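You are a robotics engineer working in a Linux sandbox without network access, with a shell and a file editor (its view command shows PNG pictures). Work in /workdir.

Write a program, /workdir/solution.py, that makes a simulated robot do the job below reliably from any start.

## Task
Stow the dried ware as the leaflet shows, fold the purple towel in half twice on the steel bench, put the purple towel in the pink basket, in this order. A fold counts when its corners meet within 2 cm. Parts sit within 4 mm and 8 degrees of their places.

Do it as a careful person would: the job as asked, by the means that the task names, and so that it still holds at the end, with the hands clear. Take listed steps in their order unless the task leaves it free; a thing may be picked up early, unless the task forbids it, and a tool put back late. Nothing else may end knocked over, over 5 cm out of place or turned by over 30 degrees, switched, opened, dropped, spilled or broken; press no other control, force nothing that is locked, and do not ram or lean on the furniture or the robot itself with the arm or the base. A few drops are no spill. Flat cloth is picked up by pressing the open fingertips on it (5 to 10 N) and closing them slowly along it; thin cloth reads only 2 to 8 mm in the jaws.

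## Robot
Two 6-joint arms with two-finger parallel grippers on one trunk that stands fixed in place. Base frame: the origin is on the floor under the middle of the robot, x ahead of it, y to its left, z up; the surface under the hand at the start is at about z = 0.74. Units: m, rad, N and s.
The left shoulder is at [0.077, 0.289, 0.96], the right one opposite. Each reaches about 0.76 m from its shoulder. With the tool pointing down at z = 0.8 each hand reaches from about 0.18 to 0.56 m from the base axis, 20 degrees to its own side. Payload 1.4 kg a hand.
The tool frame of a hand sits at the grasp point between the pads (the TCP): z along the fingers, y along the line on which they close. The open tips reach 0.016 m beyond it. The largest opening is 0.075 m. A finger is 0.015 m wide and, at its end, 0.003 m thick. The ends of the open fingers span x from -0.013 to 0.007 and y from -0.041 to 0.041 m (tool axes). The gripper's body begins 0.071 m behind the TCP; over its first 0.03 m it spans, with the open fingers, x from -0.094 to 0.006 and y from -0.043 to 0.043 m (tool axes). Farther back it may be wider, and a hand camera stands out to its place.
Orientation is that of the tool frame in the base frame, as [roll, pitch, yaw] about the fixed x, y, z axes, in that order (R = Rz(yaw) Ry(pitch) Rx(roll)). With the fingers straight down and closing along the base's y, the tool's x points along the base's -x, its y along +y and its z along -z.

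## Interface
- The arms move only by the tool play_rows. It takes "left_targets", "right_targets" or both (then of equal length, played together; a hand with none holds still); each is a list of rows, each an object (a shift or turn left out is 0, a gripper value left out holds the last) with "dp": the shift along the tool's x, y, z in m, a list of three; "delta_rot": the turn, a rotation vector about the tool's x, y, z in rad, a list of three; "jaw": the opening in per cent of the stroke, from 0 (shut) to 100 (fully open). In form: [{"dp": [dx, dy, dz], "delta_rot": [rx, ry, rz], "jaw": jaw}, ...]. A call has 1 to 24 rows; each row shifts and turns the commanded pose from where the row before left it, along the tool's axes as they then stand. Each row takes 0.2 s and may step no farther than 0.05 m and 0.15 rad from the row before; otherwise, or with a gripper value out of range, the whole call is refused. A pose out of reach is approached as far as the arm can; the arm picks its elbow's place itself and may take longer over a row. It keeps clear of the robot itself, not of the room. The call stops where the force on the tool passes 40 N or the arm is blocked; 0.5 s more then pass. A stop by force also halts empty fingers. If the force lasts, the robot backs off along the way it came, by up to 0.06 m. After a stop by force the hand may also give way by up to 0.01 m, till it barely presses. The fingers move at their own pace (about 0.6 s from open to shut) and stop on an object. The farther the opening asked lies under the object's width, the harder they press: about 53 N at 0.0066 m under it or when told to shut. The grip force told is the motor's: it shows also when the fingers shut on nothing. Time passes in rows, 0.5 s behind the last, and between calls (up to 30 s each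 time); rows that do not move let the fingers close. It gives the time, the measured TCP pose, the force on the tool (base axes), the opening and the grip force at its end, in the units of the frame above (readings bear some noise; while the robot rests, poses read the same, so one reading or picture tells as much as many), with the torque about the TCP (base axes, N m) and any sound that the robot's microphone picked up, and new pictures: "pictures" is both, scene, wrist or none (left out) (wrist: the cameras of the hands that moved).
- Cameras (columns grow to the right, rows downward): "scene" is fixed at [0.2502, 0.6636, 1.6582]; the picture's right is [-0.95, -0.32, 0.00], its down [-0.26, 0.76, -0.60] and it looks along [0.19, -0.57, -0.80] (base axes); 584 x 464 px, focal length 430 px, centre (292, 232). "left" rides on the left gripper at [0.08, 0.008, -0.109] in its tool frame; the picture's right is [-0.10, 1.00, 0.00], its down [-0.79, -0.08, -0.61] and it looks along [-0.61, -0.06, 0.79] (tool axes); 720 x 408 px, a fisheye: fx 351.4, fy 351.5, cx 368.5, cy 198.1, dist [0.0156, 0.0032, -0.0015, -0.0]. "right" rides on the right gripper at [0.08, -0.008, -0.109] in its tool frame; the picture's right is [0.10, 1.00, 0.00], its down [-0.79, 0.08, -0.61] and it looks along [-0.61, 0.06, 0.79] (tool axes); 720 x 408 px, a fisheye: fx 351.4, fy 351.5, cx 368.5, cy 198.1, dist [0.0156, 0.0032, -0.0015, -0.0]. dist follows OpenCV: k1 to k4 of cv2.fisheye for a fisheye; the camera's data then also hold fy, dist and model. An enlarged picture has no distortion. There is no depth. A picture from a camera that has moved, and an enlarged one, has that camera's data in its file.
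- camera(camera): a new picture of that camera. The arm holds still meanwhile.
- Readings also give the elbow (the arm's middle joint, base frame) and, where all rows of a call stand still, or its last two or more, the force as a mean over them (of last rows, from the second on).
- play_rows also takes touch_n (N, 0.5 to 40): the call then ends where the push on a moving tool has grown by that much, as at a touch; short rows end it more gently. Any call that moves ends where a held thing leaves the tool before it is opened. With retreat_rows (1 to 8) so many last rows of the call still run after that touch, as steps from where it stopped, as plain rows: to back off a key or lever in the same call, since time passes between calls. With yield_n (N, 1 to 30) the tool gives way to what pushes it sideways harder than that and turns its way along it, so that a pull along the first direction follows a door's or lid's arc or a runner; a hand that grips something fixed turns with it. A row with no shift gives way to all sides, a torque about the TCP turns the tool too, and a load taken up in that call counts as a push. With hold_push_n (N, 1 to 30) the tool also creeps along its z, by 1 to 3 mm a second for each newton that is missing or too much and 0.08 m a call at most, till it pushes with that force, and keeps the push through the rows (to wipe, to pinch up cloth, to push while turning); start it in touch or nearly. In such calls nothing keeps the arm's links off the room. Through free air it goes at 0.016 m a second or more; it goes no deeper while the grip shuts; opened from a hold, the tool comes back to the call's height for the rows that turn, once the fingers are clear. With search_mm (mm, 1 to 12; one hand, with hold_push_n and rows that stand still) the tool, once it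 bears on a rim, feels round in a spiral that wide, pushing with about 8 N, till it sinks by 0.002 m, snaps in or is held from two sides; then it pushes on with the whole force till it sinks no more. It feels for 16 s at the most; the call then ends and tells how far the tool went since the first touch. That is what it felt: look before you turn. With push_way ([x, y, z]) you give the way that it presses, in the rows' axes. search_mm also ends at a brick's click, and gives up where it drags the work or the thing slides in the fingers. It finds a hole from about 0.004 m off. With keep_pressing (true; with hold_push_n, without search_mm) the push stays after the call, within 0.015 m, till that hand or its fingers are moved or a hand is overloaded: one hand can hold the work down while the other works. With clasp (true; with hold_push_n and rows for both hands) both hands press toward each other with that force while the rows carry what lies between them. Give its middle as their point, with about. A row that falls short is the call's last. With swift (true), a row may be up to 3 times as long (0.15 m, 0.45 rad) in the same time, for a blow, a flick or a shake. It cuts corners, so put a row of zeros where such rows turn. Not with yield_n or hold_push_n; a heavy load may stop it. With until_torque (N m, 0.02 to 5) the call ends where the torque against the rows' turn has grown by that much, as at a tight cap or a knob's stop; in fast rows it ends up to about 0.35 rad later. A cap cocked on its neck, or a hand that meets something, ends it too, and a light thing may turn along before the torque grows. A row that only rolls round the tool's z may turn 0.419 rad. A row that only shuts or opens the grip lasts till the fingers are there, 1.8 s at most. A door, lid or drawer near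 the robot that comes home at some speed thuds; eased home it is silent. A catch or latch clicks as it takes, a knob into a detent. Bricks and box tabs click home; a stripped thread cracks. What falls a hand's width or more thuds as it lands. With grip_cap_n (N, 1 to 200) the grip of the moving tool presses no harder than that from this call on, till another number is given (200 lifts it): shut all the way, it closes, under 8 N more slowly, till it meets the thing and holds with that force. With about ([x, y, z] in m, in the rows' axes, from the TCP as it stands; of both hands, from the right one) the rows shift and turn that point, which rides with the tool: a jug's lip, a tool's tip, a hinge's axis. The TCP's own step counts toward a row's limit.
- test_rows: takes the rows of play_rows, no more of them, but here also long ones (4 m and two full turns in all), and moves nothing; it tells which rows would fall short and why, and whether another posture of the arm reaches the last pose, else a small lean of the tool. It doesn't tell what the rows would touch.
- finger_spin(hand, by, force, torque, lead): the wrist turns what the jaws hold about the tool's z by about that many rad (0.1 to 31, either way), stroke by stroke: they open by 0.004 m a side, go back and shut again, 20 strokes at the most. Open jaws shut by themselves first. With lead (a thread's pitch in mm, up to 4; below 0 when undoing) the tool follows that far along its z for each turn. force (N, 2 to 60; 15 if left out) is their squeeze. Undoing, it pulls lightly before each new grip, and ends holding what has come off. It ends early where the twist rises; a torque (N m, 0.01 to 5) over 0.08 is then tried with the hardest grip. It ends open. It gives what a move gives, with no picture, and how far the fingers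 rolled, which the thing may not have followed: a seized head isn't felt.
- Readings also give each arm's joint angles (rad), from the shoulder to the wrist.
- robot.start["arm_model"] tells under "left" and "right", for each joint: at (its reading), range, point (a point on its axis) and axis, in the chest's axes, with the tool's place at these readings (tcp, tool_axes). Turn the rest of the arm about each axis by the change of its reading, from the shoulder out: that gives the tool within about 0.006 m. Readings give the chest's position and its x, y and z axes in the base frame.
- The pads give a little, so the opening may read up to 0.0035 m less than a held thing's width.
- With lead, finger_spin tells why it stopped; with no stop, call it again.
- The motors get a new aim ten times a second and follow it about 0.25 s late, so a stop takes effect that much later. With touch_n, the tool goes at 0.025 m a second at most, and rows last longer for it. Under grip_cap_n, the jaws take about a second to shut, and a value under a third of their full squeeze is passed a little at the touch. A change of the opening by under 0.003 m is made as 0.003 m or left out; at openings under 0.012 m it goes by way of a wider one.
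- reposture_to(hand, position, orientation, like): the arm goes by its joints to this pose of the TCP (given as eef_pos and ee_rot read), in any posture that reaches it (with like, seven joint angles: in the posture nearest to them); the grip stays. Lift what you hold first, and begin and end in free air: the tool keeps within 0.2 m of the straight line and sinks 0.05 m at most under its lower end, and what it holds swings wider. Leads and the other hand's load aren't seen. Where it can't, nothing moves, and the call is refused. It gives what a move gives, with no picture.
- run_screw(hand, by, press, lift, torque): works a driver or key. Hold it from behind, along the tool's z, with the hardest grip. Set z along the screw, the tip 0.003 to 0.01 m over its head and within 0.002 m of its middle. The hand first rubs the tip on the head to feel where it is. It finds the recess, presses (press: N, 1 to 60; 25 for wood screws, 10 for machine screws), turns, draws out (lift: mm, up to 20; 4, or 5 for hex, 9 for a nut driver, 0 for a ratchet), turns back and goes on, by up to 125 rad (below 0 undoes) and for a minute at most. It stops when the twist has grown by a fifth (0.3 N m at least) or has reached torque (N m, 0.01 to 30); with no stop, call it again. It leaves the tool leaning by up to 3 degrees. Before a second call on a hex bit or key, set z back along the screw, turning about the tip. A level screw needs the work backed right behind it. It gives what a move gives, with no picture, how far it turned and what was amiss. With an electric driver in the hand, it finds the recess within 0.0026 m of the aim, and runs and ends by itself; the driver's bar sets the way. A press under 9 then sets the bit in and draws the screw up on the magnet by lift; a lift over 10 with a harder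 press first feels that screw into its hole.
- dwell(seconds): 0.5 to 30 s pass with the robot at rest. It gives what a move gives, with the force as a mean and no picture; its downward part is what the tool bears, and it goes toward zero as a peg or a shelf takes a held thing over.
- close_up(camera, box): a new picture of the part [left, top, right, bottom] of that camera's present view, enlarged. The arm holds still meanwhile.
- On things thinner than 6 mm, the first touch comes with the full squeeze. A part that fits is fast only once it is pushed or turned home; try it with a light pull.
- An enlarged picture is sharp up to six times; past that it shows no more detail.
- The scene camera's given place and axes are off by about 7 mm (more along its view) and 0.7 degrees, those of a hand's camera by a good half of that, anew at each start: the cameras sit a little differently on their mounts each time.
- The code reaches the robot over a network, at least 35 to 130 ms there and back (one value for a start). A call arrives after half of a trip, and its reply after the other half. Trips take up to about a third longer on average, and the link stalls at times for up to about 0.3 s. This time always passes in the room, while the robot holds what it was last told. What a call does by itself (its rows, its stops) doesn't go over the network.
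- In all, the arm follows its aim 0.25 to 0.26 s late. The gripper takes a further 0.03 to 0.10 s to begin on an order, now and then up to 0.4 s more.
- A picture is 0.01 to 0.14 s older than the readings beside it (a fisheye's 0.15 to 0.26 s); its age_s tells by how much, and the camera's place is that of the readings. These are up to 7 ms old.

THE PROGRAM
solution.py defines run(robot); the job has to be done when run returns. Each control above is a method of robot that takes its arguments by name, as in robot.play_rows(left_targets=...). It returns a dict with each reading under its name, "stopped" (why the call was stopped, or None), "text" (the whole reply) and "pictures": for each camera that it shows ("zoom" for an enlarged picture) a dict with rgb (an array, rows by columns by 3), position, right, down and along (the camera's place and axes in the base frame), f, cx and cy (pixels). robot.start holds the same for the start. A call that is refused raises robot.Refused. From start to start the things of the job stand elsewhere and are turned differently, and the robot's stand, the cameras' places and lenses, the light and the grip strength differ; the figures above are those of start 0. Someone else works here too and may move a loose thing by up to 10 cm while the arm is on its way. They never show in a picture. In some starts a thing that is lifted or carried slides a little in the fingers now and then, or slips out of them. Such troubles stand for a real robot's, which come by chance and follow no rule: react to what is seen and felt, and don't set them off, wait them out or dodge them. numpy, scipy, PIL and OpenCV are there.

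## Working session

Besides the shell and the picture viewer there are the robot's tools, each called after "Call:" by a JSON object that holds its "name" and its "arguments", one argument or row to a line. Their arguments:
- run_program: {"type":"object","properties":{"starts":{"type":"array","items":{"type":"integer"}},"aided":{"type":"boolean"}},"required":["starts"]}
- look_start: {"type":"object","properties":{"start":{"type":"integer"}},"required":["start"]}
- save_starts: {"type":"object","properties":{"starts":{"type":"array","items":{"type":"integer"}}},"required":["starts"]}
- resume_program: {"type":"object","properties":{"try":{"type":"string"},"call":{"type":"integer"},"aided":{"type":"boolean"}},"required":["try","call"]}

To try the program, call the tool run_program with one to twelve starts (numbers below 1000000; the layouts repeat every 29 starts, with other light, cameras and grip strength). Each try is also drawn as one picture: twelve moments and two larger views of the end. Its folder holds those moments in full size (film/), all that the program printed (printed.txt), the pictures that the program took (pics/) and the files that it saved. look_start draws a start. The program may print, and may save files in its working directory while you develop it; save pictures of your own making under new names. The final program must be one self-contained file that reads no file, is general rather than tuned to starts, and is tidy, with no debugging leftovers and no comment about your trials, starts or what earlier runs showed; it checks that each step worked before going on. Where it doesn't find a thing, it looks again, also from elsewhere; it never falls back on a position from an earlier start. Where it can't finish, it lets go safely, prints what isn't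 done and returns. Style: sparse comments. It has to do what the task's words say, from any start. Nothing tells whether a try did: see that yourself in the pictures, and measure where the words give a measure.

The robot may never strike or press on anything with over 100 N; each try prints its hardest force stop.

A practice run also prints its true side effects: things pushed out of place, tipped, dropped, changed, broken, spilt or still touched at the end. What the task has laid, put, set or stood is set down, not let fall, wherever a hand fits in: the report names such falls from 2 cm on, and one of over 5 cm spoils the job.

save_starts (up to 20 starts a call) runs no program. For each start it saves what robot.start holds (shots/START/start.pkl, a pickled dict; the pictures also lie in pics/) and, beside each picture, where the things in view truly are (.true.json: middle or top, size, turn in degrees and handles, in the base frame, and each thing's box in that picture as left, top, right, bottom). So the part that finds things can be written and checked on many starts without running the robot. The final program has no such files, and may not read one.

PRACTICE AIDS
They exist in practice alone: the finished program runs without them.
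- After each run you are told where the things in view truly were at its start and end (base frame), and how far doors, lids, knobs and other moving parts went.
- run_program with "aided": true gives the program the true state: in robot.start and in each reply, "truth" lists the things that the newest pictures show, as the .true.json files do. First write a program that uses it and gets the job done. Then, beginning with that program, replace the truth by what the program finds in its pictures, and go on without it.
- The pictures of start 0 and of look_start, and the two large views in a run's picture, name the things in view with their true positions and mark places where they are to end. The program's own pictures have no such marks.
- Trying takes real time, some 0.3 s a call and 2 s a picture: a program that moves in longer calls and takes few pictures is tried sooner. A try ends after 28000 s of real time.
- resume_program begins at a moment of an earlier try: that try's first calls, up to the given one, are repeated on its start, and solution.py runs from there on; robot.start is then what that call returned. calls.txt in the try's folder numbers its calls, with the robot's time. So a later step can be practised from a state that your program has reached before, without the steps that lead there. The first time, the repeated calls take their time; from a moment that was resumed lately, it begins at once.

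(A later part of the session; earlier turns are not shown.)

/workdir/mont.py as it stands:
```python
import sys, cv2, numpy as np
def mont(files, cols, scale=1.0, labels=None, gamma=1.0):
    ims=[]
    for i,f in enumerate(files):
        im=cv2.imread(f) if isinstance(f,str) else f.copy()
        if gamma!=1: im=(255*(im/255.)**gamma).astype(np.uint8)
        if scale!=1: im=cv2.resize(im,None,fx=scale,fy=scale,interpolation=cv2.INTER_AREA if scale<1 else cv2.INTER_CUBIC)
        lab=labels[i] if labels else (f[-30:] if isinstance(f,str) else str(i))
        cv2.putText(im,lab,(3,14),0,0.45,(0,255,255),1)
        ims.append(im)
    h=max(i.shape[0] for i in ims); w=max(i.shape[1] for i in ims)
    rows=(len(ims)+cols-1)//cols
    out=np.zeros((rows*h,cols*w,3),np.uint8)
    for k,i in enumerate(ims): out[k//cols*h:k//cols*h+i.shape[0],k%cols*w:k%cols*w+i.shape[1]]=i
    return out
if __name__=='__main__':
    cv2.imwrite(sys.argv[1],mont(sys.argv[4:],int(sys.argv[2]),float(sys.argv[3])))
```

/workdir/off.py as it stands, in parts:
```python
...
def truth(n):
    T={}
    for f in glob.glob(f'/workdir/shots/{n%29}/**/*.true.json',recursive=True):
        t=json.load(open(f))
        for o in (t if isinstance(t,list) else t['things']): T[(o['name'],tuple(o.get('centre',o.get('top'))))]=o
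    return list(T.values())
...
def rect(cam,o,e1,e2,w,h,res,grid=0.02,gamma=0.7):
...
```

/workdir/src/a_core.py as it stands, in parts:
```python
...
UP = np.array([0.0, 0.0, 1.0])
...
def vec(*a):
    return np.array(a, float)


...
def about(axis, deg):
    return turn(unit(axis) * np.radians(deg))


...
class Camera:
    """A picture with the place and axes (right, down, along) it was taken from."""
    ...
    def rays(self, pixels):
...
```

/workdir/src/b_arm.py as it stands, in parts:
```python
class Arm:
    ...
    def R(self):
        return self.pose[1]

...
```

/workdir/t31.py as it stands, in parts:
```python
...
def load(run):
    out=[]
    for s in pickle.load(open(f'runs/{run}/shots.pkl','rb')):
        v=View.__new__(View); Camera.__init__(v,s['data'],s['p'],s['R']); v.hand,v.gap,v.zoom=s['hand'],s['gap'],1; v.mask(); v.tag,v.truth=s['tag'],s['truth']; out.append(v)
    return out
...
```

Call:
{"name": "run_program", "arguments": {
  "starts": [29,30,31,34,35,36,38,41],
  "aided": true
}}

```text
start 29: the program crashed; ended at 776 s after 469 calls; force stops 0; side effects: none; picture: runs/050_start29/film.png
truly, at the start (base frame, m): ware stand middle [0.595, -0.131, 0.881], turned -90.0 degrees; large nesting basin middle [0.422, -0.582, 0.773], turned -90.0 degrees; small nesting basin middle [0.265, -0.445, 0.77], turned -90.0 degrees; blue-rimmed rice bowl middle [0.35, 0.26, 0.771], turned -90.0 degrees; blue-rimmed rice bowl middle [0.239, 0.361, 0.771], turned -90.0 degrees; blue-rimmed rice bowl middle [0.239, 0.159, 0.771], turned -90.0 degrees; blue-rimmed rice bowl middle [0.461, 0.361, 0.771], turned -90.0 degrees; blue-rimmed rice bowl middle [0.461, 0.159, 0.771], turned -90.0 degrees; blue-rimmed rice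 bowl middle [0.24, -0.618, 0.771], turned -90.0 degrees; short ladle middle [0.579, -0.52, 0.753], turned -90.0 degrees; short ladle middle [0.635, -0.56, 0.753], turned 90.0 degrees; short ladle middle [0.691, -0.52, 0.753], turned -90.0 degrees; purple towel middle [0.312, -0.138, 0.755], its own corners [[0.365, -0.178, 0.741], [0.337, -0.082, 0.741], [0.228, -0.046, 0.742], [0.27, -0.294, 0.745]], 45% lying open; steel bench top [0.57, -0.33, 0.74], turned -90.0 degrees; ware basket top [0.621, 0.234, 0.744], turned -90.0 degrees; blue draining tray middle [0.35, -0.52, 0.745], turned -90.0 degrees
truly, at the end (base frame, m): ware stand middle [0.595, -0.131, 0.881], turned -90.0 degrees; large nesting basin middle [0.594, -0.006, 0.777], turned -1.0 degrees; small nesting basin middle [0.594, -0.006, 0.778], turned 26.0 degrees; blue-rimmed rice bowl middle [0.596, -0.004, 0.794], turned 174.0 degrees; blue-rimmed rice bowl middle [0.596, -0.004, 0.83], turned 146.0 degrees; blue-rimmed rice bowl middle [0.596, -0.005, 0.818], turned 42.0 degrees; blue-rimmed rice bowl middle [0.596, -0.004, 0.806], turned -127.0 degrees; blue-rimmed rice bowl middle [0.596, -0.005, 0.782], turned -37.0 degrees; blue-rimmed rice bowl middle [0.596, -0.004, 0.842], turned 83.0 degrees; short ladle middle [0.634, -0.143, 0.895], turned -5.0 degrees; short ladle middle [0.636, -0.223, 0.895], turned 4.0 degrees; short ladle middle [0.633, -0.303, 0.895], turned 0.0 degrees; purple towel middle [0.312, -0.138, 0.755], its own corners [[0.365, -0.178, 0.741], [0.337, -0.082, 0.741], [0.228, -0.046, 0.742], [0.27, -0.294, 0.745]], 45% lying open; steel bench top [0.57, -0.33, 0.74], turned -90.0 degrees; ware basket top [0.621, 0.234, 0.744], turned -90.0 degrees; pink basket middle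 [0.621, 0.234, 0.757], turned -90.0 degrees
Traceback (most recent call last):
  File "solution.py", line 2435, in run
    basket=job.find_basket(); log('END3',basket,[(t['centre'],t['yaw']) for t in things(robot.last,'basket')],room.stand.p-STANDXY[0])
                                                  ~^^^^^^^^^^
KeyError: 'centre'

start 30: the program crashed; ended at 738 s after 479 calls; force stops 0; side effects: none; picture: runs/050_start30/film.png
truly, at the start (base frame, m): ware stand middle [0.645, -0.08, 0.881], turned -90.0 degrees; large nesting basin middle [0.472, -0.532, 0.773], turned -90.0 degrees; small nesting basin middle [0.315, -0.395, 0.77], turned -90.0 degrees; blue-rimmed rice bowl middle [0.4, 0.31, 0.771], turned -90.0 degrees; blue-rimmed rice bowl middle [0.289, 0.411, 0.771], turned -90.0 degrees; blue-rimmed rice bowl middle [0.289, 0.209, 0.771], turned -90.0 degrees; blue-rimmed rice bowl middle [0.511, 0.411, 0.771], turned -90.0 degrees; blue-rimmed rice bowl middle [0.511, 0.209, 0.771], turned -90.0 degrees; blue-rimmed rice bowl middle [0.29, -0.568, 0.771], turned -90.0 degrees; short ladle middle [0.629, -0.469, 0.753], turned -90.0 degrees; short ladle middle [0.685, -0.51, 0.753], turned 90.0 degrees; short ladle middle [0.741, -0.469, 0.753], turned -90.0 degrees; purple towel middle [0.362, -0.087, 0.755], its own corners [[0.415, -0.127, 0.741], [0.387, -0.031, 0.741], [0.278, 0.004, 0.742], [0.32, -0.244, 0.745]], 45% lying open; steel bench top [0.62, -0.28, 0.74], turned -90.0 degrees; ware basket top [0.685, 0.273, 0.744], turned -93.0 degrees; blue draining tray middle [0.4, -0.47, 0.745], turned -90.0 degrees
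truly, at the end (base frame, m): ware stand middle [0.645, -0.08, 0.881], turned -90.0 degrees; large nesting basin middle [0.645, 0.044, 0.777], turned 6.0 degrees; small nesting basin middle [0.646, 0.044, 0.778], turned 28.0 degrees; blue-rimmed rice bowl middle [0.644, 0.043, 0.794], turned 172.0 degrees; blue-rimmed rice bowl middle [0.644, 0.043, 0.827], turned 139.0 degrees; blue-rimmed rice bowl middle [0.644, 0.043, 0.817], turned 48.0 degrees; blue-rimmed rice bowl middle [0.644, 0.043, 0.806], turned -136.0 degrees; blue-rimmed rice bowl middle [0.644, 0.043, 0.782], turned -41.0 degrees; blue-rimmed rice bowl middle [0.644, 0.043, 0.836], turned 71.0 degrees; short ladle middle [0.685, -0.092, 0.895], turned 6.0 degrees; short ladle middle [0.685, -0.173, 0.895], turned -1.0 degrees; short ladle middle [0.686, -0.252, 0.895], turned -1.0 degrees; purple towel middle [0.362, -0.087, 0.755], its own corners [[0.415, -0.127, 0.741], [0.387, -0.031, 0.741], [0.278, 0.004, 0.742], [0.32, -0.244, 0.745]], 45% lying open; steel bench top [0.62, -0.28, 0.74], turned -90.0 degrees; ware basket top [0.685, 0.273, 0.744], turned -93.0 degrees; blue draining tray middle [0.4, -0.47, 0.745], turned -90.0 degrees
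Traceback (most recent call last):
  File "solution.py", line 2435, in run
    basket=job.find_basket(); log('END3',basket,[(t['centre'],t['yaw']) for t in things(robot.last,'basket')],room.stand.p-STANDXY[0])
                                                  ~^^^^^^^^^^
KeyError: 'centre'

start 31: the program crashed; ended at 737 s after 459 calls; force stops 0; side effects: none; picture: runs/050_start31/film.png
truly, at the start (base frame, m): ware stand middle [0.595, -0.081, 0.881], turned -90.0 degrees; large nesting basin middle [0.422, -0.532, 0.773], turned -90.0 degrees; small nesting basin middle [0.265, -0.395, 0.77], turned -90.0 degrees; blue-rimmed rice bowl middle [0.35, 0.31, 0.771], turned -90.0 degrees; blue-rimmed rice bowl middle [0.239, 0.411, 0.771], turned -90.0 degrees; blue-rimmed rice bowl middle [0.239, 0.209, 0.771], turned -90.0 degrees; blue-rimmed rice bowl middle [0.461, 0.411, 0.771], turned -90.0 degrees; blue-rimmed rice bowl middle [0.461, 0.209, 0.771], turned -90.0 degrees; blue-rimmed rice bowl middle [0.24, -0.568, 0.771], turned -90.0 degrees; short ladle middle [0.593, -0.461, 0.753], turned -91.0 degrees; short ladle middle [0.648, -0.502, 0.753], turned 89.0 degrees; short ladle middle [0.705, -0.463, 0.753], turned -91.0 degrees; purple towel middle [0.312, -0.088, 0.755], its own corners [[0.365, -0.128, 0.741], [0.337, -0.032, 0.741], [0.228, 0.004, 0.742], [0.27, -0.244, 0.745]], 45% lying open; steel bench top [0.57, -0.28, 0.74], turned -90.0 degrees; ware basket top [0.621, 0.284, 0.744], turned -90.0 degrees; blue draining tray middle [0.35, -0.47, 0.745], turned -90.0 degrees
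truly, at the end (base frame, m): ware stand middle [0.595, -0.08, 0.881], turned -90.0 degrees; large nesting basin middle [0.595, 0.044, 0.777], turned 4.0 degrees; small nesting basin middle [0.596, 0.043, 0.778], turned 23.0 degrees; blue-rimmed rice bowl middle [0.595, 0.044, 0.793], turned 180.0 degrees; blue-rimmed rice bowl middle [0.595, 0.044, 0.828], turned 153.0 degrees; blue-rimmed rice bowl middle [0.595, 0.044, 0.816], turned -14.0 degrees; blue-rimmed rice bowl middle [0.595, 0.044, 0.804], turned -117.0 degrees; blue-rimmed rice bowl middle [0.595, 0.044, 0.782], turned -48.0 degrees; blue-rimmed rice bowl middle [0.595, 0.044, 0.839], turned -45.0 degrees; short ladle middle [0.637, -0.092, 0.895], turned 2.0 degrees; short ladle middle [0.636, -0.173, 0.895], turned 0.0 degrees; short ladle middle [0.634, -0.253, 0.895], turned 0.0 degrees; purple towel middle [0.312, -0.088, 0.755], its own corners [[0.365, -0.128, 0.741], [0.337, -0.032, 0.741], [0.228, 0.004, 0.742], [0.27, -0.244, 0.745]], 45% lying open; steel bench top [0.57, -0.28, 0.74], turned -90.0 degrees; ware basket top [0.621, 0.284, 0.744], turned -90.0 degrees; pink basket middle [0.621, 0.284, 0.757], turned -90.0 degrees
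Traceback (most recent call last):
  File "solution.py", line 2435, in run
    basket=job.find_basket(); log('END3',basket,[(t['centre'],t['yaw']) for t in things(robot.last,'basket')],room.stand.p-STANDXY[0])
                                                  ~^^^^^^^^^^
KeyError: 'centre'

start 34: the program crashed; ended at 666 s after 428 calls; force stops 0; side effects: none; picture: runs/050_start34/film.png
truly, at the start (base frame, m): ware stand middle [0.595, -0.181, 0.881], turned -90.0 degrees; large nesting basin middle [0.422, -0.632, 0.773], turned -90.0 degrees; small nesting basin middle [0.265, -0.495, 0.77], turned -90.0 degrees; blue-rimmed rice bowl middle [0.35, 0.21, 0.771], turned -90.0 degrees; blue-rimmed rice bowl middle [0.239, 0.311, 0.771], turned -90.0 degrees; blue-rimmed rice bowl middle [0.239, 0.109, 0.771], turned -90.0 degrees; blue-rimmed rice bowl middle [0.461, 0.311, 0.771], turned -90.0 degrees; blue-rimmed rice bowl middle [0.461, 0.109, 0.771], turned -90.0 degrees; blue-rimmed rice bowl middle [0.24, -0.668, 0.771], turned -90.0 degrees; short ladle middle [0.579, -0.57, 0.753], turned -90.0 degrees; short ladle middle [0.635, -0.61, 0.753], turned 90.0 degrees; short ladle middle [0.691, -0.57, 0.753], turned -90.0 degrees; purple towel middle [0.312, -0.188, 0.755], its own corners [[0.365, -0.228, 0.741], [0.337, -0.132, 0.741], [0.228, -0.096, 0.742], [0.27, -0.344, 0.745]], 45% lying open; steel bench top [0.57, -0.38, 0.74], turned -90.0 degrees; ware basket top [0.624, 0.164, 0.744], turned -90.0 degrees; blue draining tray middle [0.35, -0.57, 0.745], turned -90.0 degrees
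truly, at the end (base frame, m): ware stand middle [0.595, -0.181, 0.881], turned -90.0 degrees; large nesting basin middle [0.595, -0.056, 0.777], turned -7.0 degrees; small nesting basin middle [0.596, -0.057, 0.778], turned 18.0 degrees; blue-rimmed rice bowl middle [0.596, -0.057, 0.794], turned 141.0 degrees; blue-rimmed rice bowl middle [0.596, -0.057, 0.828], turned 132.0 degrees; blue-rimmed rice bowl middle [0.596, -0.057, 0.816], turned 50.0 degrees; blue-rimmed rice bowl middle [0.596, -0.057, 0.805], turned -156.0 degrees; blue-rimmed rice bowl middle [0.596, -0.057, 0.782], turned -10.0 degrees; blue-rimmed rice bowl middle [0.595, -0.057, 0.84], turned 58.0 degrees; short ladle middle [0.635, -0.193, 0.895], turned 2.0 degrees; short ladle middle [0.635, -0.273, 0.895], turned 0.0 degrees; short ladle middle [0.635, -0.352, 0.895], turned 0.0 degrees; purple towel middle [0.312, -0.188, 0.755], its own corners [[0.365, -0.228, 0.741], [0.337, -0.132, 0.741], [0.228, -0.096, 0.742], [0.27, -0.344, 0.745]], 45% lying open; steel bench top [0.57, -0.38, 0.74], turned -90.0 degrees; ware basket top [0.624, 0.164, 0.744], turned -90.0 degrees; pink basket middle [0.624, 0.164, 0.757], turned -90.0 degrees
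Traceback (most recent call last):
  File "solution.py", line 2435, in run
    basket=job.find_basket(); log('END3',basket,[(t['centre'],t['yaw']) for t in things(robot.last,'basket')],room.stand.p-STANDXY[0])
                                                  ~^^^^^^^^^^
KeyError: 'centre'

start 35: the program crashed; ended at 787 s after 493 calls; force stops 0; side effects: none; picture: runs/050_start35/film.png
truly, at the start (base frame, m): ware stand middle [0.645, -0.03, 0.881], turned -90.0 degrees; large nesting basin middle [0.472, -0.482, 0.773], turned -90.0 degrees; small nesting basin middle [0.315, -0.345, 0.77], turned -90.0 degrees; blue-rimmed rice bowl middle [0.4, 0.36, 0.771], turned -90.0 degrees; blue-rimmed rice bowl middle [0.289, 0.461, 0.771], turned -90.0 degrees; blue-rimmed rice bowl middle [0.289, 0.259, 0.771], turned -90.0 degrees; blue-rimmed rice bowl middle [0.511, 0.461, 0.771], turned -90.0 degrees; blue-rimmed rice bowl middle [0.511, 0.259, 0.771], turned -90.0 degrees; blue-rimmed rice bowl middle [0.29, -0.518, 0.771], turned -90.0 degrees; short ladle middle [0.648, -0.424, 0.753], turned -86.0 degrees; short ladle middle [0.706, -0.461, 0.753], turned 94.0 degrees; short ladle middle [0.76, -0.417, 0.753], turned -86.0 degrees; purple towel middle [0.362, -0.037, 0.755], its own corners [[0.415, -0.077, 0.741], [0.387, 0.019, 0.741], [0.278, 0.054, 0.742], [0.32, -0.194, 0.745]], 45% lying open; steel bench top [0.62, -0.23, 0.74], turned -90.0 degrees; ware basket top [0.688, 0.322, 0.744], turned -91.0 degrees; blue draining tray middle [0.4, 0.36, 0.745], turned -90.0 degrees
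truly, at the end (base frame, m): ware stand middle [0.645, -0.03, 0.881], turned -90.0 degrees; large nesting basin middle [0.645, 0.094, 0.777], turned 4.0 degrees; small nesting basin middle [0.644, 0.094, 0.778], turned 33.0 degrees; blue-rimmed rice bowl middle [0.644, 0.095, 0.792], turned -89.0 degrees; blue-rimmed rice bowl middle [0.644, 0.095, 0.825], turned 170.0 degrees; blue-rimmed rice bowl middle [0.644, 0.095, 0.802], turned 26.0 degrees; blue-rimmed rice bowl middle [0.644, 0.095, 0.813], turned -91.0 degrees; blue-rimmed rice bowl middle [0.644, 0.095, 0.783], turned -44.0 degrees; blue-rimmed rice bowl middle [0.644, 0.095, 0.837], turned 69.0 degrees; short ladle middle [0.686, -0.042, 0.895], turned 4.0 degrees; short ladle middle [0.685, -0.123, 0.895], turned 1.0 degrees; short ladle middle [0.684, -0.204, 0.895], turned -2.0 degrees; purple towel middle [0.362, -0.037, 0.755], its own corners [[0.415, -0.077, 0.741], [0.387, 0.019, 0.741], [0.278, 0.054, 0.742], [0.32, -0.194, 0.745]], 45% lying open; steel bench top [0.62, -0.23, 0.74], turned -90.0 degrees; ware basket top [0.688, 0.322, 0.744], turned -91.0 degrees; pink basket middle [0.688, 0.322, 0.757], turned -91.0 degrees
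Traceback (most recent call last):
  File "solution.py", line 2435, in run
    basket=job.find_basket(); log('END3',basket,[(t['centre'],t['yaw']) for t in things(robot.last,'basket')],room.stand.p-STANDXY[0])
                                                  ~^^^^^^^^^^
KeyError: 'centre'

start 36: the program crashed; ended at 684 s after 409 calls; force stops 0; side effects: none; picture: runs/050_start36/film.png
truly, at the start (base frame, m): ware stand middle [0.595, -0.18, 0.881], turned -90.0 degrees; large nesting basin middle [0.422, -0.632, 0.773], turned -90.0 degrees; small nesting basin middle [0.265, -0.495, 0.77], turned -90.0 degrees; blue-rimmed rice bowl middle [0.35, 0.21, 0.771], turned -90.0 degrees; blue-rimmed rice bowl middle [0.239, 0.311, 0.771], turned -90.0 degrees; blue-rimmed rice bowl middle [0.239, 0.109, 0.771], turned -90.0 degrees; blue-rimmed rice bowl middle [0.461, 0.311, 0.771], turned -90.0 degrees; blue-rimmed rice bowl middle [0.461, 0.109, 0.771], turned -90.0 degrees; blue-rimmed rice bowl middle [0.24, -0.668, 0.771], turned -90.0 degrees; short ladle middle [0.579, -0.57, 0.753], turned -90.0 degrees; short ladle middle [0.635, -0.61, 0.753], turned 90.0 degrees; short ladle middle [0.691, -0.569, 0.753], turned -90.0 degrees; purple towel middle [0.312, -0.187, 0.755], its own corners [[0.365, -0.227, 0.741], [0.337, -0.132, 0.741], [0.228, -0.096, 0.742], [0.27, -0.344, 0.745]], 45% lying open; steel bench top [0.57, -0.38, 0.74], turned -90.0 degrees; ware basket top [0.621, 0.184, 0.744], turned -90.0 degrees; blue draining tray middle [0.35, -0.57, 0.745], turned -90.0 degrees
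truly, at the end (base frame, m): ware stand middle [0.595, -0.18, 0.881], turned -90.0 degrees; large nesting basin middle [0.595, -0.055, 0.777], turned -4.0 degrees; small nesting basin middle [0.595, -0.055, 0.778], turned 18.0 degrees; blue-rimmed rice bowl middle [0.595, -0.056, 0.793], turned 144.0 degrees; blue-rimmed rice bowl middle [0.595, -0.056, 0.828], turned 131.0 degrees; blue-rimmed rice bowl middle [0.595, -0.056, 0.816], turned 53.0 degrees; blue-rimmed rice bowl middle [0.595, -0.056, 0.804], turned -157.0 degrees; blue-rimmed rice bowl middle [0.595, -0.056, 0.782], turned -16.0 degrees; blue-rimmed rice bowl middle [0.595, -0.056, 0.838], turned 62.0 degrees; short ladle middle [0.635, -0.193, 0.895], turned -1.0 degrees; short ladle middle [0.636, -0.273, 0.895], turned -1.0 degrees; short ladle middle [0.636, -0.353, 0.895], turned -1.0 degrees; purple towel middle [0.312, -0.187, 0.755], its own corners [[0.365, -0.227, 0.741], [0.337, -0.132, 0.741], [0.228, -0.096, 0.742], [0.27, -0.344, 0.745]], 45% lying open; steel bench top [0.57, -0.38, 0.74], turned -90.0 degrees; ware basket top [0.621, 0.184, 0.744], turned -90.0 degrees; pink basket middle [0.621, 0.184, 0.757], turned -90.0 degrees
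Traceback (most recent call last):
  File "solution.py", line 2435, in run
    basket=job.find_basket(); log('END3',basket,[(t['centre'],t['yaw']) for t in things(robot.last,'basket')],room.stand.p-STANDXY[0])
                                                  ~^^^^^^^^^^
KeyError: 'centre'

start 38: the program crashed; ended at 690 s after 421 calls; force stops 0; side effects: none; picture: runs/050_start38/film.png
truly, at the start (base frame, m): ware stand middle [0.645, -0.13, 0.881], turned -90.0 degrees; large nesting basin middle [0.472, -0.582, 0.773], turned -90.0 degrees; small nesting basin middle [0.315, -0.445, 0.77], turned -90.0 degrees; blue-rimmed rice bowl middle [0.4, 0.26, 0.771], turned -90.0 degrees; blue-rimmed rice bowl middle [0.289, 0.361, 0.771], turned -90.0 degrees; blue-rimmed rice bowl middle [0.289, 0.159, 0.771], turned -90.0 degrees; blue-rimmed rice bowl middle [0.511, 0.361, 0.771], turned -90.0 degrees; blue-rimmed rice bowl middle [0.511, 0.159, 0.771], turned -90.0 degrees; blue-rimmed rice bowl middle [0.29, -0.618, 0.771], turned -90.0 degrees; short ladle middle [0.629, -0.519, 0.753], turned -90.0 degrees; short ladle middle [0.685, -0.56, 0.753], turned 90.0 degrees; short ladle middle [0.741, -0.519, 0.753], turned -90.0 degrees; purple towel middle [0.362, -0.137, 0.755], its own corners [[0.415, -0.177, 0.741], [0.387, -0.081, 0.741], [0.278, -0.046, 0.742], [0.32, -0.294, 0.745]], 45% lying open; steel bench top [0.62, -0.33, 0.74], turned -90.0 degrees; ware basket top [0.671, 0.234, 0.744], turned -90.0 degrees; blue draining tray middle [0.4, -0.52, 0.745], turned -90.0 degrees
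truly, at the end (base frame, m): ware stand middle [0.645, -0.13, 0.881], turned -90.0 degrees; large nesting basin middle [0.644, -0.005, 0.777], turned 0.0 degrees; small nesting basin middle [0.644, -0.006, 0.778], turned 20.0 degrees; blue-rimmed rice bowl middle [0.646, -0.007, 0.792], turned -102.0 degrees; blue-rimmed rice bowl middle [0.646, -0.007, 0.825], turned 173.0 degrees; blue-rimmed rice bowl middle [0.646, -0.007, 0.813], turned 48.0 degrees; blue-rimmed rice bowl middle [0.646, -0.007, 0.801], turned -147.0 degrees; blue-rimmed rice bowl middle [0.646, -0.007, 0.782], turned -12.0 degrees; blue-rimmed rice bowl middle [0.646, -0.007, 0.837], turned 93.0 degrees; short ladle middle [0.687, -0.143, 0.895], turned 1.0 degrees; short ladle middle [0.684, -0.223, 0.895], turned -1.0 degrees; short ladle middle [0.687, -0.303, 0.895], turned 4.0 degrees; purple towel middle [0.362, -0.137, 0.755], its own corners [[0.415, -0.177, 0.741], [0.387, -0.081, 0.741], [0.278, -0.046, 0.742], [0.32, -0.294, 0.745]], 45% lying open; steel bench top [0.62, -0.33, 0.74], turned -90.0 degrees; ware basket top [0.671, 0.234, 0.744], turned -90.0 degrees; pink basket middle [0.671, 0.234, 0.757], turned -90.0 degrees
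Traceback (most recent call last):
  File "solution.py", line 2435, in run
    basket=job.find_basket(); log('END3',basket,[(t['centre'],t['yaw']) for t in things(robot.last,'basket')],room.stand.p-STANDXY[0])
                                                  ~^^^^^^^^^^
KeyError: 'centre'

start 41: the program crashed; ended at 712 s after 423 calls; force stops 0; side effects: none; picture: runs/050_start41/film.png
truly, at the start (base frame, m): ware stand middle [0.645, -0.131, 0.881], turned -90.0 degrees; large nesting basin middle [0.472, -0.582, 0.773], turned -90.0 degrees; small nesting basin middle [0.315, -0.445, 0.77], turned -90.0 degrees; blue-rimmed rice bowl middle [0.394, 0.26, 0.771], turned -90.0 degrees; blue-rimmed rice bowl middle [0.282, 0.361, 0.771], turned -90.0 degrees; blue-rimmed rice bowl middle [0.283, 0.159, 0.771], turned -90.0 degrees; blue-rimmed rice bowl middle [0.504, 0.361, 0.771], turned -90.0 degrees; blue-rimmed rice bowl middle [0.505, 0.159, 0.771], turned -90.0 degrees; blue-rimmed rice bowl middle [0.29, -0.618, 0.771], turned -90.0 degrees; short ladle middle [0.629, -0.52, 0.753], turned -90.0 degrees; short ladle middle [0.685, -0.56, 0.753], turned 90.0 degrees; short ladle middle [0.741, -0.52, 0.753], turned -90.0 degrees; purple towel middle [0.362, -0.138, 0.755], its own corners [[0.415, -0.178, 0.741], [0.387, -0.082, 0.741], [0.278, -0.046, 0.742], [0.32, -0.294, 0.745]], 45% lying open; steel bench top [0.62, -0.33, 0.74], turned -90.0 degrees; ware basket top [0.671, 0.234, 0.744], turned -90.0 degrees; blue draining tray middle [0.4, -0.52, 0.745], turned -90.0 degrees
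truly, at the end (base frame, m): ware stand middle [0.645, -0.13, 0.881], turned -90.0 degrees; large nesting basin middle [0.643, -0.004, 0.777], turned 4.0 degrees; small nesting basin middle [0.644, -0.007, 0.779], turned 19.0 degrees; blue-rimmed rice bowl middle [0.646, -0.007, 0.793], turned 145.0 degrees; blue-rimmed rice bowl middle [0.646, -0.006, 0.823], turned 85.0 degrees; blue-rimmed rice bowl middle [0.646, -0.007, 0.812], turned 56.0 degrees; blue-rimmed rice bowl middle [0.646, -0.007, 0.802], turned -124.0 degrees; blue-rimmed rice bowl middle [0.646, -0.007, 0.783], turned -12.0 degrees; blue-rimmed rice bowl middle [0.646, -0.006, 0.835], turned 93.0 degrees; short ladle middle [0.687, -0.143, 0.895], turned -1.0 degrees; short ladle middle [0.685, -0.223, 0.895], turned 3.0 degrees; short ladle middle [0.686, -0.303, 0.895], turned -3.0 degrees; purple towel middle [0.362, -0.138, 0.755], its own corners [[0.415, -0.178, 0.741], [0.387, -0.082, 0.741], [0.278, -0.046, 0.742], [0.32, -0.294, 0.745]], 45% lying open; steel bench top [0.62, -0.33, 0.74], turned -90.0 degrees; ware basket top [0.671, 0.234, 0.744], turned -90.0 degrees; pink basket middle [0.671, 0.234, 0.757], turned -90.0 degrees
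Traceback (most recent call last):
  File "solution.py", line 2435, in run
    basket=job.find_basket(); log('END3',basket,[(t['centre'],t['yaw']) for t in things(robot.last,'basket')],room.stand.p-STANDXY[0])
                                                  ~^^^^^^^^^^
KeyError: 'centre'
```

```bash
cd /workdir; for d in runs/050_*; do echo "== $d nudges $(grep -c 'nudge ' $d/log.txt)"; grep -E "AGAIN|STOP|END|wall|basket|found|calls" $d/log.txt | cut -c1-170; done; grep -h " peg " runs/050_*/log.txt | awk '{for(i=1;i<=NF;i++) if($i=="x"){printf "%s %s:", $2,$(i+1); for(j=i+2;j<=NF;j+=3) printf " %s/%s",$j,$(j+1); print ""}}' | tr -d '(' | tr '\n' ';' | cut -c1-1500
```

```text
== runs/050_start29 nudges 4
END1 L(-1 0 8|0) S(-2 0 12|0) B(0 1 17|0) B(0 2 28|0) B(0 1 40|0) B(0 1 52|1) B(0 2 64|0) B(0 1 75|0) 444.6 513.472683429718
END2 (39 -137 155|-5,73) (41 -217 155|4,73) (38 -297 155|0,72) 763.4 871.405764579773
calls 463
   basket [0.6176 0.2353 0.74  ] 179.88545227032793 [0.206  0.2052] 0.7443408788282291
   basket [0.6158 0.2363 0.74  ] 179.99242401105047 [0.2101 0.2065] 0.7977099236641222
   basket [0.6147 0.2363 0.74  ] 179.62662506085553 [0.2137 0.2057] 0.9088607594936708
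wall 883.9345469474792 cpu 99.52945069 242.18
== runs/050_start30 nudges 2
END1 L(0 -1 8|0) S(1 0 12|0) B(-1 -2 16|0) B(-1 -2 29|0) B(0 -2 40|1) B(0 -2 51|2) B(0 -2 60|2) B(-1 -2 70|2) 404.4 446.9412944316864
END2 (40 -137 155|6,73) (40 -218 155|-1,73) (41 -297 155|-1,73) 730.5 819.315057516098
calls 477
   basket [0.6701 0.2747 0.74  ] 176.69530487042877 [0.2169 0.2065] 0.8396464646464646
wall 824.1839072704315 cpu 95.152747797 246.12
== runs/050_start31 nudges 3
END1 L(-1 -1 8|0) S(1 -2 12|0) B(0 -1 17|0) B(0 -1 27|0) B(0 -1 38|0) B(0 -1 49|0) B(0 -1 62|1) B(0 -1 73|0) 430.3 496.8324468135834
END2 (42 -137 155|2,73) (41 -218 155|0,73) (39 -298 155|0,73) 727.8 837.7973899841309
calls 455
   basket [0.6274 0.2868 0.74  ] 179.7893142698397 [0.2105 0.2046] 0.7760617760617761
   basket [0.6272 0.2868 0.74  ] 179.9589767454255 [0.2115 0.2041] 0.9885204081632653
wall 846.1846332550049 cpu 99.099669012 250.3
== runs/050_start34 nudges 1
END1 L(0 0 8|0) S(0 -1 12|0) B(1 -1 17|0) B(1 -1 28|0) B(1 -1 39|1) B(1 -1 49|1) B(1 -1 61|1) B(0 -1 73|1) 388.6 472.2065191268921
END2 (40 -137 155|2,73) (40 -217 155|0,73) (40 -296 155|0,73) 659.1 790.3263027667999
calls 426
   basket [0.6221 0.1631 0.74  ] 0.0 [0.2162 0.208 ] 0.8290155440414507
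wall 795.7511787414551 cpu 96.149536473 242.552
== runs/050_start35 nudges 5
   STOP play_rows stopped in row 4 (left hand): the held thing left the tool; the commanded pose is now the measured one
   AGAIN stopped in row 4 (left hand): the held thing left the tool; the commanded pose is now the measured one
   found [0.4577 0.4454 0.7429] 0.40573107618889953
END1 L(0 -1 8|0) S(-1 -1 12|0) B(-2 0 17|0) B(-2 0 26|0) B(-1 0 36|0) B(-2 0 47|0) B(-1 0 58|0) B(-2 0 71|0) 487.5 517.3372640609741
END2 (41 -137 155|4,73) (40 -218 155|1,73) (39 -299 155|-2,72) 777.1 830.33651304245
calls 489
   basket [0.6803 0.3212 0.74  ] 178.48933410626682 [0.2161 0.207 ] 0.794228356336261
   basket [0.6786 0.3219 0.74  ] 178.58149719220424 [0.2167 0.2057] 0.879245283018868
wall 837.7249400615692 cpu 100.175502261 240.48
== runs/050_start36 nudges 1
END1 L(0 0 8|0) S(0 0 12|0) B(0 -1 16|0) B(0 -1 27|0) B(0 -1 38|0) B(0 -1 49|0) B(1 -1 62|1) B(0 -1 72|0) 387.0 463.9398901462555
END2 (40 -138 155|-1,73) (41 -218 155|-1,73) (41 -298 155|-1,73) 674.3 792.527197599411
calls 405
   basket [0.6125 0.1834 0.74  ] 179.69994354230076 [0.2118 0.2056] 0.7735099337748345
   basket [0.612  0.1856 0.74  ] 179.22725677472312 [0.2138 0.2048] 0.8375634517766497
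wall 800.9614593982697 cpu 92.446784223 245.848
== runs/050_start38 nudges 1
END1 L(-2 0 8|0) S(-2 -1 12|0) B(0 -2 17|0) B(0 -2 26|0) B(0 -2 36|0) B(1 -2 46|0) B(1 -2 58|1) B(1 -2 71|1) 391.8 447.30521392822266
END2 (42 -138 155|1,73) (39 -218 155|-1,73) (42 -298 155|4,73) 679.7 755.2493352890015
calls 417
   basket [0.6624 0.2347 0.74  ] 179.58485412579694 [0.2085 0.2061] 0.7860892388451444
   basket [0.6622 0.2347 0.74  ] 179.2915344236488 [0.2095 0.2058] 1.0
wall 763.6477618217468 cpu 92.842833376 243.044
== runs/050_start41 nudges 2
END1 L(-2 1 8|1) S(-1 -2 13|1) B(1 -2 18|1) B(1 -2 27|0) B(1 -2 37|0) B(1 -2 46|0) B(1 -1 57|0) B(1 -2 68|0) 427.9 480.79199409484863
END2 (42 -138 155|-1,73) (40 -218 155|3,73) (41 -298 155|-3,73) 701.8 790.7199532985687
calls 419
   basket [0.6627 0.2377 0.74  ] 0.0 [0.2095 0.207 ] 0.75
   basket [0.6599 0.2382 0.74  ] 179.7550125120273 [0.2156 0.2064] 0.8396464646464646
wall 799.1390671730042 cpu 91.348283159 251.448
0 45.6: 45/-137;0 37.7: 41/-137;0 44.8: 43/-136;0 40.6: 39/-137;1 41.1: 39/-137 42/-217;2 42.1: 39/-137 41/-217 38/-297;0 34.7: 40/-136;0 43.8: 43/-137;0 39.9: 40/-137;1 37.3: 40/-137 33/-218;1 42.1: 40/-137 40/-217;2 35.8: 40/-137 40/-218 38/-298;2 41.9: 40/-137 40/-218 41/-297;0 41.5: 42/-138;1 44.0: 42/-137 47/-218;1 41.6: 42/-137 41/-219;2 43.6: 42/-137 41/-218 41/-298;2 40.9: 42/-137 41/-218 39/-298;0 43.6: 44/-137;0 40.8: 40/-138;1 41.5: 40/-137 40/-217;2 39.8: 40/-137 40/-217 40/-296;0 38.1: 37/-138;0 39.8: 40/-138;1 41.4: 41/-137 39/-218;2 40.5: 41/-137 40/-218 39/-299;0 41.7: 41/-138;1 42.7: 40/-138 41/-218;2 43.5: 40/-138 41/-218 44/-298;2 42.1: 40/-138 41/-218 41/-298;0 40.1: 41/-138;1 44.6: 42/-138 44/-218;1 39.2: 42/-138 39/-218;2 41.9: 42/-138 39/-218 42/-298;0 42.2: 41/-138;1 40.2: 42/-138 41/-218;2 42.2: 42/-138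 40/-218 41/-298;
```

View /workdir/runs/050_start29/film.png

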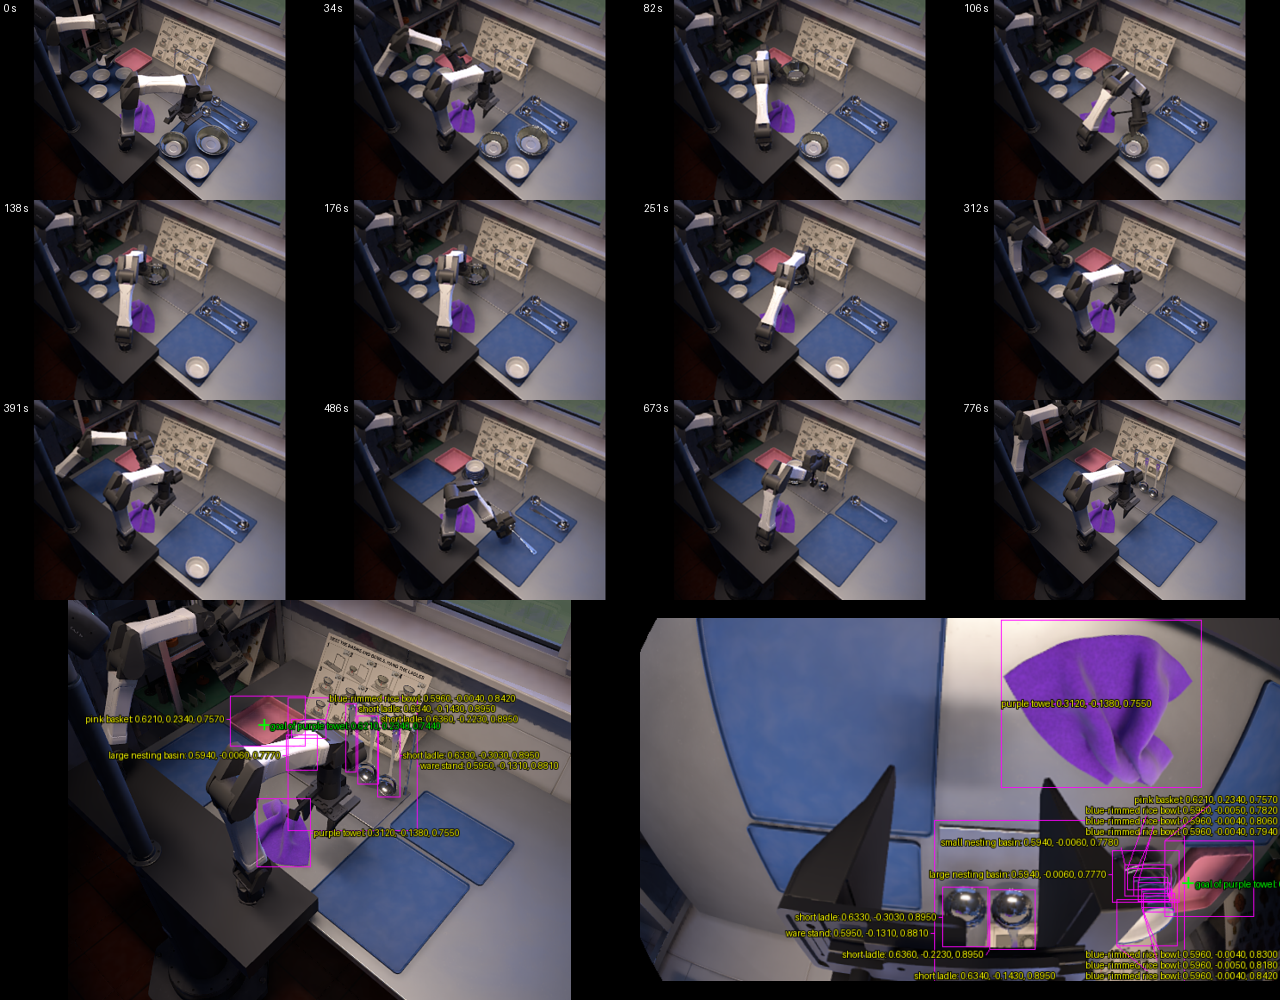

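```bash
cd /workdir && ls runs/050_start29 runs/050_start29/film start0 start0/pics; cat start0/pics/000_scene.json | head -c 1500; ls shots/0 shots/0/pics; python3 - <<'E'
import pickle
s,calls=pickle.load(open('/workdir/runs/050_start29/tape.pkl','rb'))
seen={}
for n,k,r in calls:
    for t in r.get('truth',[]): seen[t['name']]=t
for t in seen.values(): print(t)
E
```

```text
runs/050_start29:
calls.txt
film
film.png
log.txt
pics
printed.txt
shots.pkl
solution.py
tape.pkl

runs/050_start29/film:
00_0s.png
01_34s.png
02_82s.png
03_106s.png
04_138s.png
05_176s.png
06_251s.png
07_312s.png
08_391s.png
09_486s.png
10_673s.png
11_776s.png

start0:
pics

start0/pics:
000_left.json
000_left.png
000_right.json
000_right.png
000_scene.json
000_scene.png
{"position": [0.2502, 0.6636, 1.6582], "right": [-0.9474, -0.32, 0.0], "down": [-0.2556, 0.7567, -0.6016], "along": [0.1926, -0.57, -0.7988], "f": 430.3, "cx": 292.0, "cy": 232.0, "age_s": 0.052}shots/0:
pics
start.pkl

shots/0/pics:
000_left.json
000_left.png
000_left.true.json
000_right.json
000_right.png
000_right.true.json
000_scene.json
000_scene.png
000_scene.true.json
{'name': 'ware stand', 'centre': [0.595, -0.131, 0.881], 'size': [0.445, 0.196, 0.283], 'yaw': -90.0, 'tilt': 0, 'foot_top_z': [0.74, 1.023]}
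{'name': 'large nesting basin', 'centre': [0.594, -0.006, 0.777], 'size': [0.184, 0.184, 0.058], 'yaw': -1.0, 'tilt': 0, 'foot_top_z': [0.748, 0.806]}
{'name': 'small nesting basin', 'centre': [0.594, -0.006, 0.778], 'size': [0.156, 0.156, 0.052], 'yaw': 26.0, 'tilt': 0, 'foot_top_z': [0.752, 0.804]}
{'name': 'blue-rimmed rice bowl', 'centre': [0.596, -0.004, 0.842], 'size': [0.122, 0.122, 0.053], 'yaw': 83.0, 'tilt': 0, 'foot_top_z': [0.815, 0.868]}
{'name': 'short ladle', 'centre': [0.633, -0.303, 0.895], 'size': [0.252, 0.073, 0.079], 'yaw': 0.0, 'tilt': 72, 'foot_top_z': [0.763, 1.028]}
{'name': 'purple towel', 'centre': [0.312, -0.138, 0.755], 'corners': [[0.228, -0.046, 0.742], [0.27, -0.294, 0.745], [0.334, -0.242, 0.743], [0.377, -0.057, 0.755]], 'top_z': 0.794, 'own_corners': [[0.365, -0.178, 0.741], [0.337, -0.082, 0.741], [0.228, -0.046, 0.742], [0.27, -0.294, 0.745]], 'lies_open': 0.45}
{'name': 'steel bench', 'top': [0.57, -0.33, 0.74], 'size': [1.58, 0.83], 'yaw': -90.0}
{'name': 'ware basket', 'top': [0.621, 0.234, 0.744], 'size': [0.194, 0.194], 'yaw': -90.0}
{'name': 'blue draining tray', 'centre': [0.35, -0.52, 0.745], 'size': [0.32, 0.34, 0.011], 'yaw': -90.0, 'tilt': 0, 'foot_top_z': [0.74, 0.751]}
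{'name': 'pink basket', 'centre': [0.621, 0.234, 0.757], 'size': [0.2, 0.2, 0.035], 'yaw': -90.0, 'tilt': 0, 'foot_top_z': [0.74, 0.775]}
{'name': 'dried ware leaflet', 'centre': [0.868, -0.019, 0.873], 'size': [0.42, 0.193, 0.265], 'yaw': -87.0, 'tilt': 0, 'foot_top_z': [0.74, 1.005]}
{'name': 'liner pad', 'centre': [0.516, 0.588, 0.994], 'size': [0.056, 0.056, 0.02], 'yaw': -90.0, 'tilt': 0, 'foot_top_z': [0.984, 1.004]}
```

```bash
cd /workdir && ls runs | head -12; for d in runs/00[1-4]_*; do echo $d $(ls $d/pics | grep -c zoom.png); done; ls v | head -40; ls pics | head
```

```text
003_start4
004_start4
005_start1
005_start2
005_start4
006_start1
007_start1
008_start1
009_start0
009_start1
009_start21
009_start3
runs/003_start4 6
runs/004_start4 4
a.png
b.png
d00.png
d01.png
d02.png
d03.png
d04.png
d05.png
d06.png
d07.png
d08.png
d09.png
d10.png
d11.png
d12.png
d13.png
d14.png
d15.png
d16.png
d17.png
d18.png
d19.png
d20.png
d21.png
d22.png
d23.png
d24.png
d25.png
d26.png
d27.png
d28.png
d29.png
d30.png
d31.png
d32.png
m.png
```

```bash
cd /workdir && ls runs/003_start4/pics/*zoom.png runs/004_start4/pics/*zoom.png; python3 mont.py v/a.png 5 .36 runs/003_start4/pics/*zoom.png runs/004_start4/pics/*zoom.png
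```

```text
runs/003_start4/pics/001_zoom.png
runs/003_start4/pics/002_zoom.png
runs/003_start4/pics/003_zoom.png
runs/003_start4/pics/004_zoom.png
runs/003_start4/pics/005_zoom.png
runs/003_start4/pics/006_zoom.png
runs/004_start4/pics/004_zoom.png
runs/004_start4/pics/006_zoom.png
runs/004_start4/pics/009_zoom.png
runs/004_start4/pics/013_zoom.png
```

View /workdir/v/a.png

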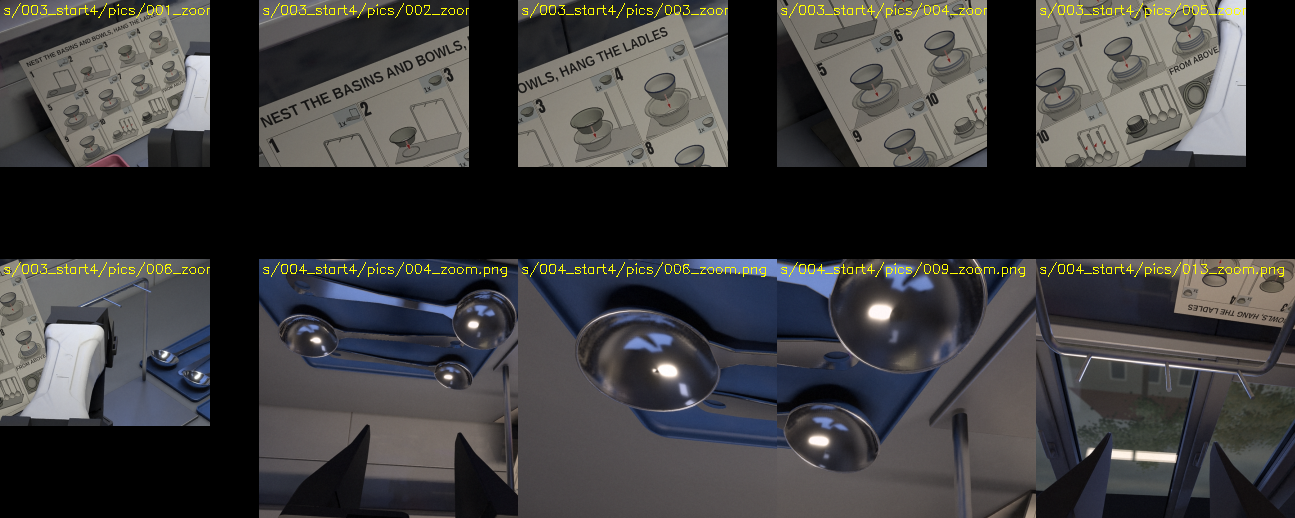

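```bash
cd /workdir && for d in runs/00[5-9]_* runs/01[0-7]_*; do echo -n "$d $(ls $d/pics | grep -c zoom.png); "; done; grep -l -i leaflet t*.py runs/0[01]*/solution.py | head; python3 mont.py v/a.png 6 .3 $(ls runs/00[678]_*/pics/*zoom.png | head -18)
```

```text
runs/005_start1 0; runs/005_start2 0; runs/005_start4 0; runs/006_start1 4; runs/007_start1 5; runs/008_start1 12; runs/009_start0 9; runs/009_start1 9; runs/009_start21 8; runs/009_start3 8; runs/010_start0 0; runs/010_start1 0; runs/010_start7 0; runs/011_start0 0; runs/011_start7 0; runs/012_start2 15; runs/012_start7 16; runs/013_start0 0; runs/013_start7 0; runs/014_start0 0; runs/014_start1 0; runs/014_start6 0; runs/014_start7 0; runs/014_start9 0; runs/015_start2 0; runs/015_start6 0; runs/015_start7 0; runs/015_start9 0; runs/016_start33 0; runs/016_start6 0; runs/016_start9 0; runs/017_start33 0; runs/007_start1/solution.py
runs/008_start1/solution.py
```

View /workdir/v/a.png

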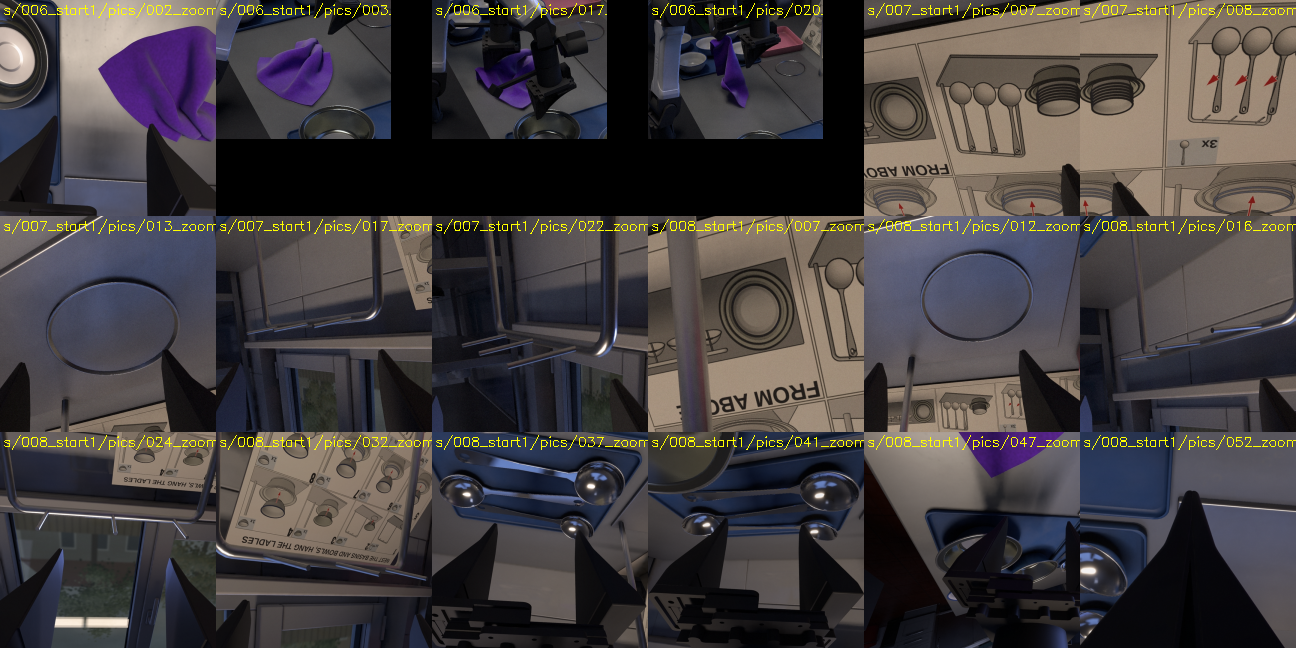

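```bash
cd /workdir && cat > t37.py <<'E'
from off import *
for s in (1,): print([t for t in truth(s) if 'leaflet' in t['name']])
ims=[]
for f in ('007','008'):
    d=json.load(open(f'runs/007_start1/pics/{f}_zoom.json')); d['rgb']=cv2.imread(f'runs/007_start1/pics/{f}_zoom.png')[...,::-1].copy(); c=Camera(d); print(c.p,c.R[:,2],c.f)
    t=[t for t in truth(1) if 'leaflet' in t['name']][0]; C=vec(*t['centre']); yaw=t['yaw']+90
    lean=np.radians(float(sys.argv[1])); e1=about(UP,yaw)@vec(0,-1,0); e2=about(UP,yaw)@vec(-np.sin(lean),0,-np.cos(lean)); n=np.cross(e1,e2)
    r=c.rays(vec(*{'007':(620,260),'008':(120,270)}[f])); P=c.p+r*((C-c.p)@n)/(r@n)
    ims.append(rect(c,P-.025*e1-.025*e2,e1,e2,.05,.05,.00008,0,1))
cv2.imwrite('v/a.png',np.hstack(ims))
E
python3 t37.py 28
```

```text
[]
[0.6075 0.0429 0.8151] [ 0.8986 -0.3601  0.2506] [1321. 1321.]Traceback (most recent call last):
  File "/workdir/t37.py", line 6, in <module>
    t=[t for t in truth(1) if 'leaflet' in t['name']][0]; C=vec(*t['centre']); yaw=t['yaw']+90
      ~~~~~~~~~~~~~~~~~~~~~~~~~~~~~~~~~~~~~~~~~~~~~~~^^^
IndexError: list index out of range
```

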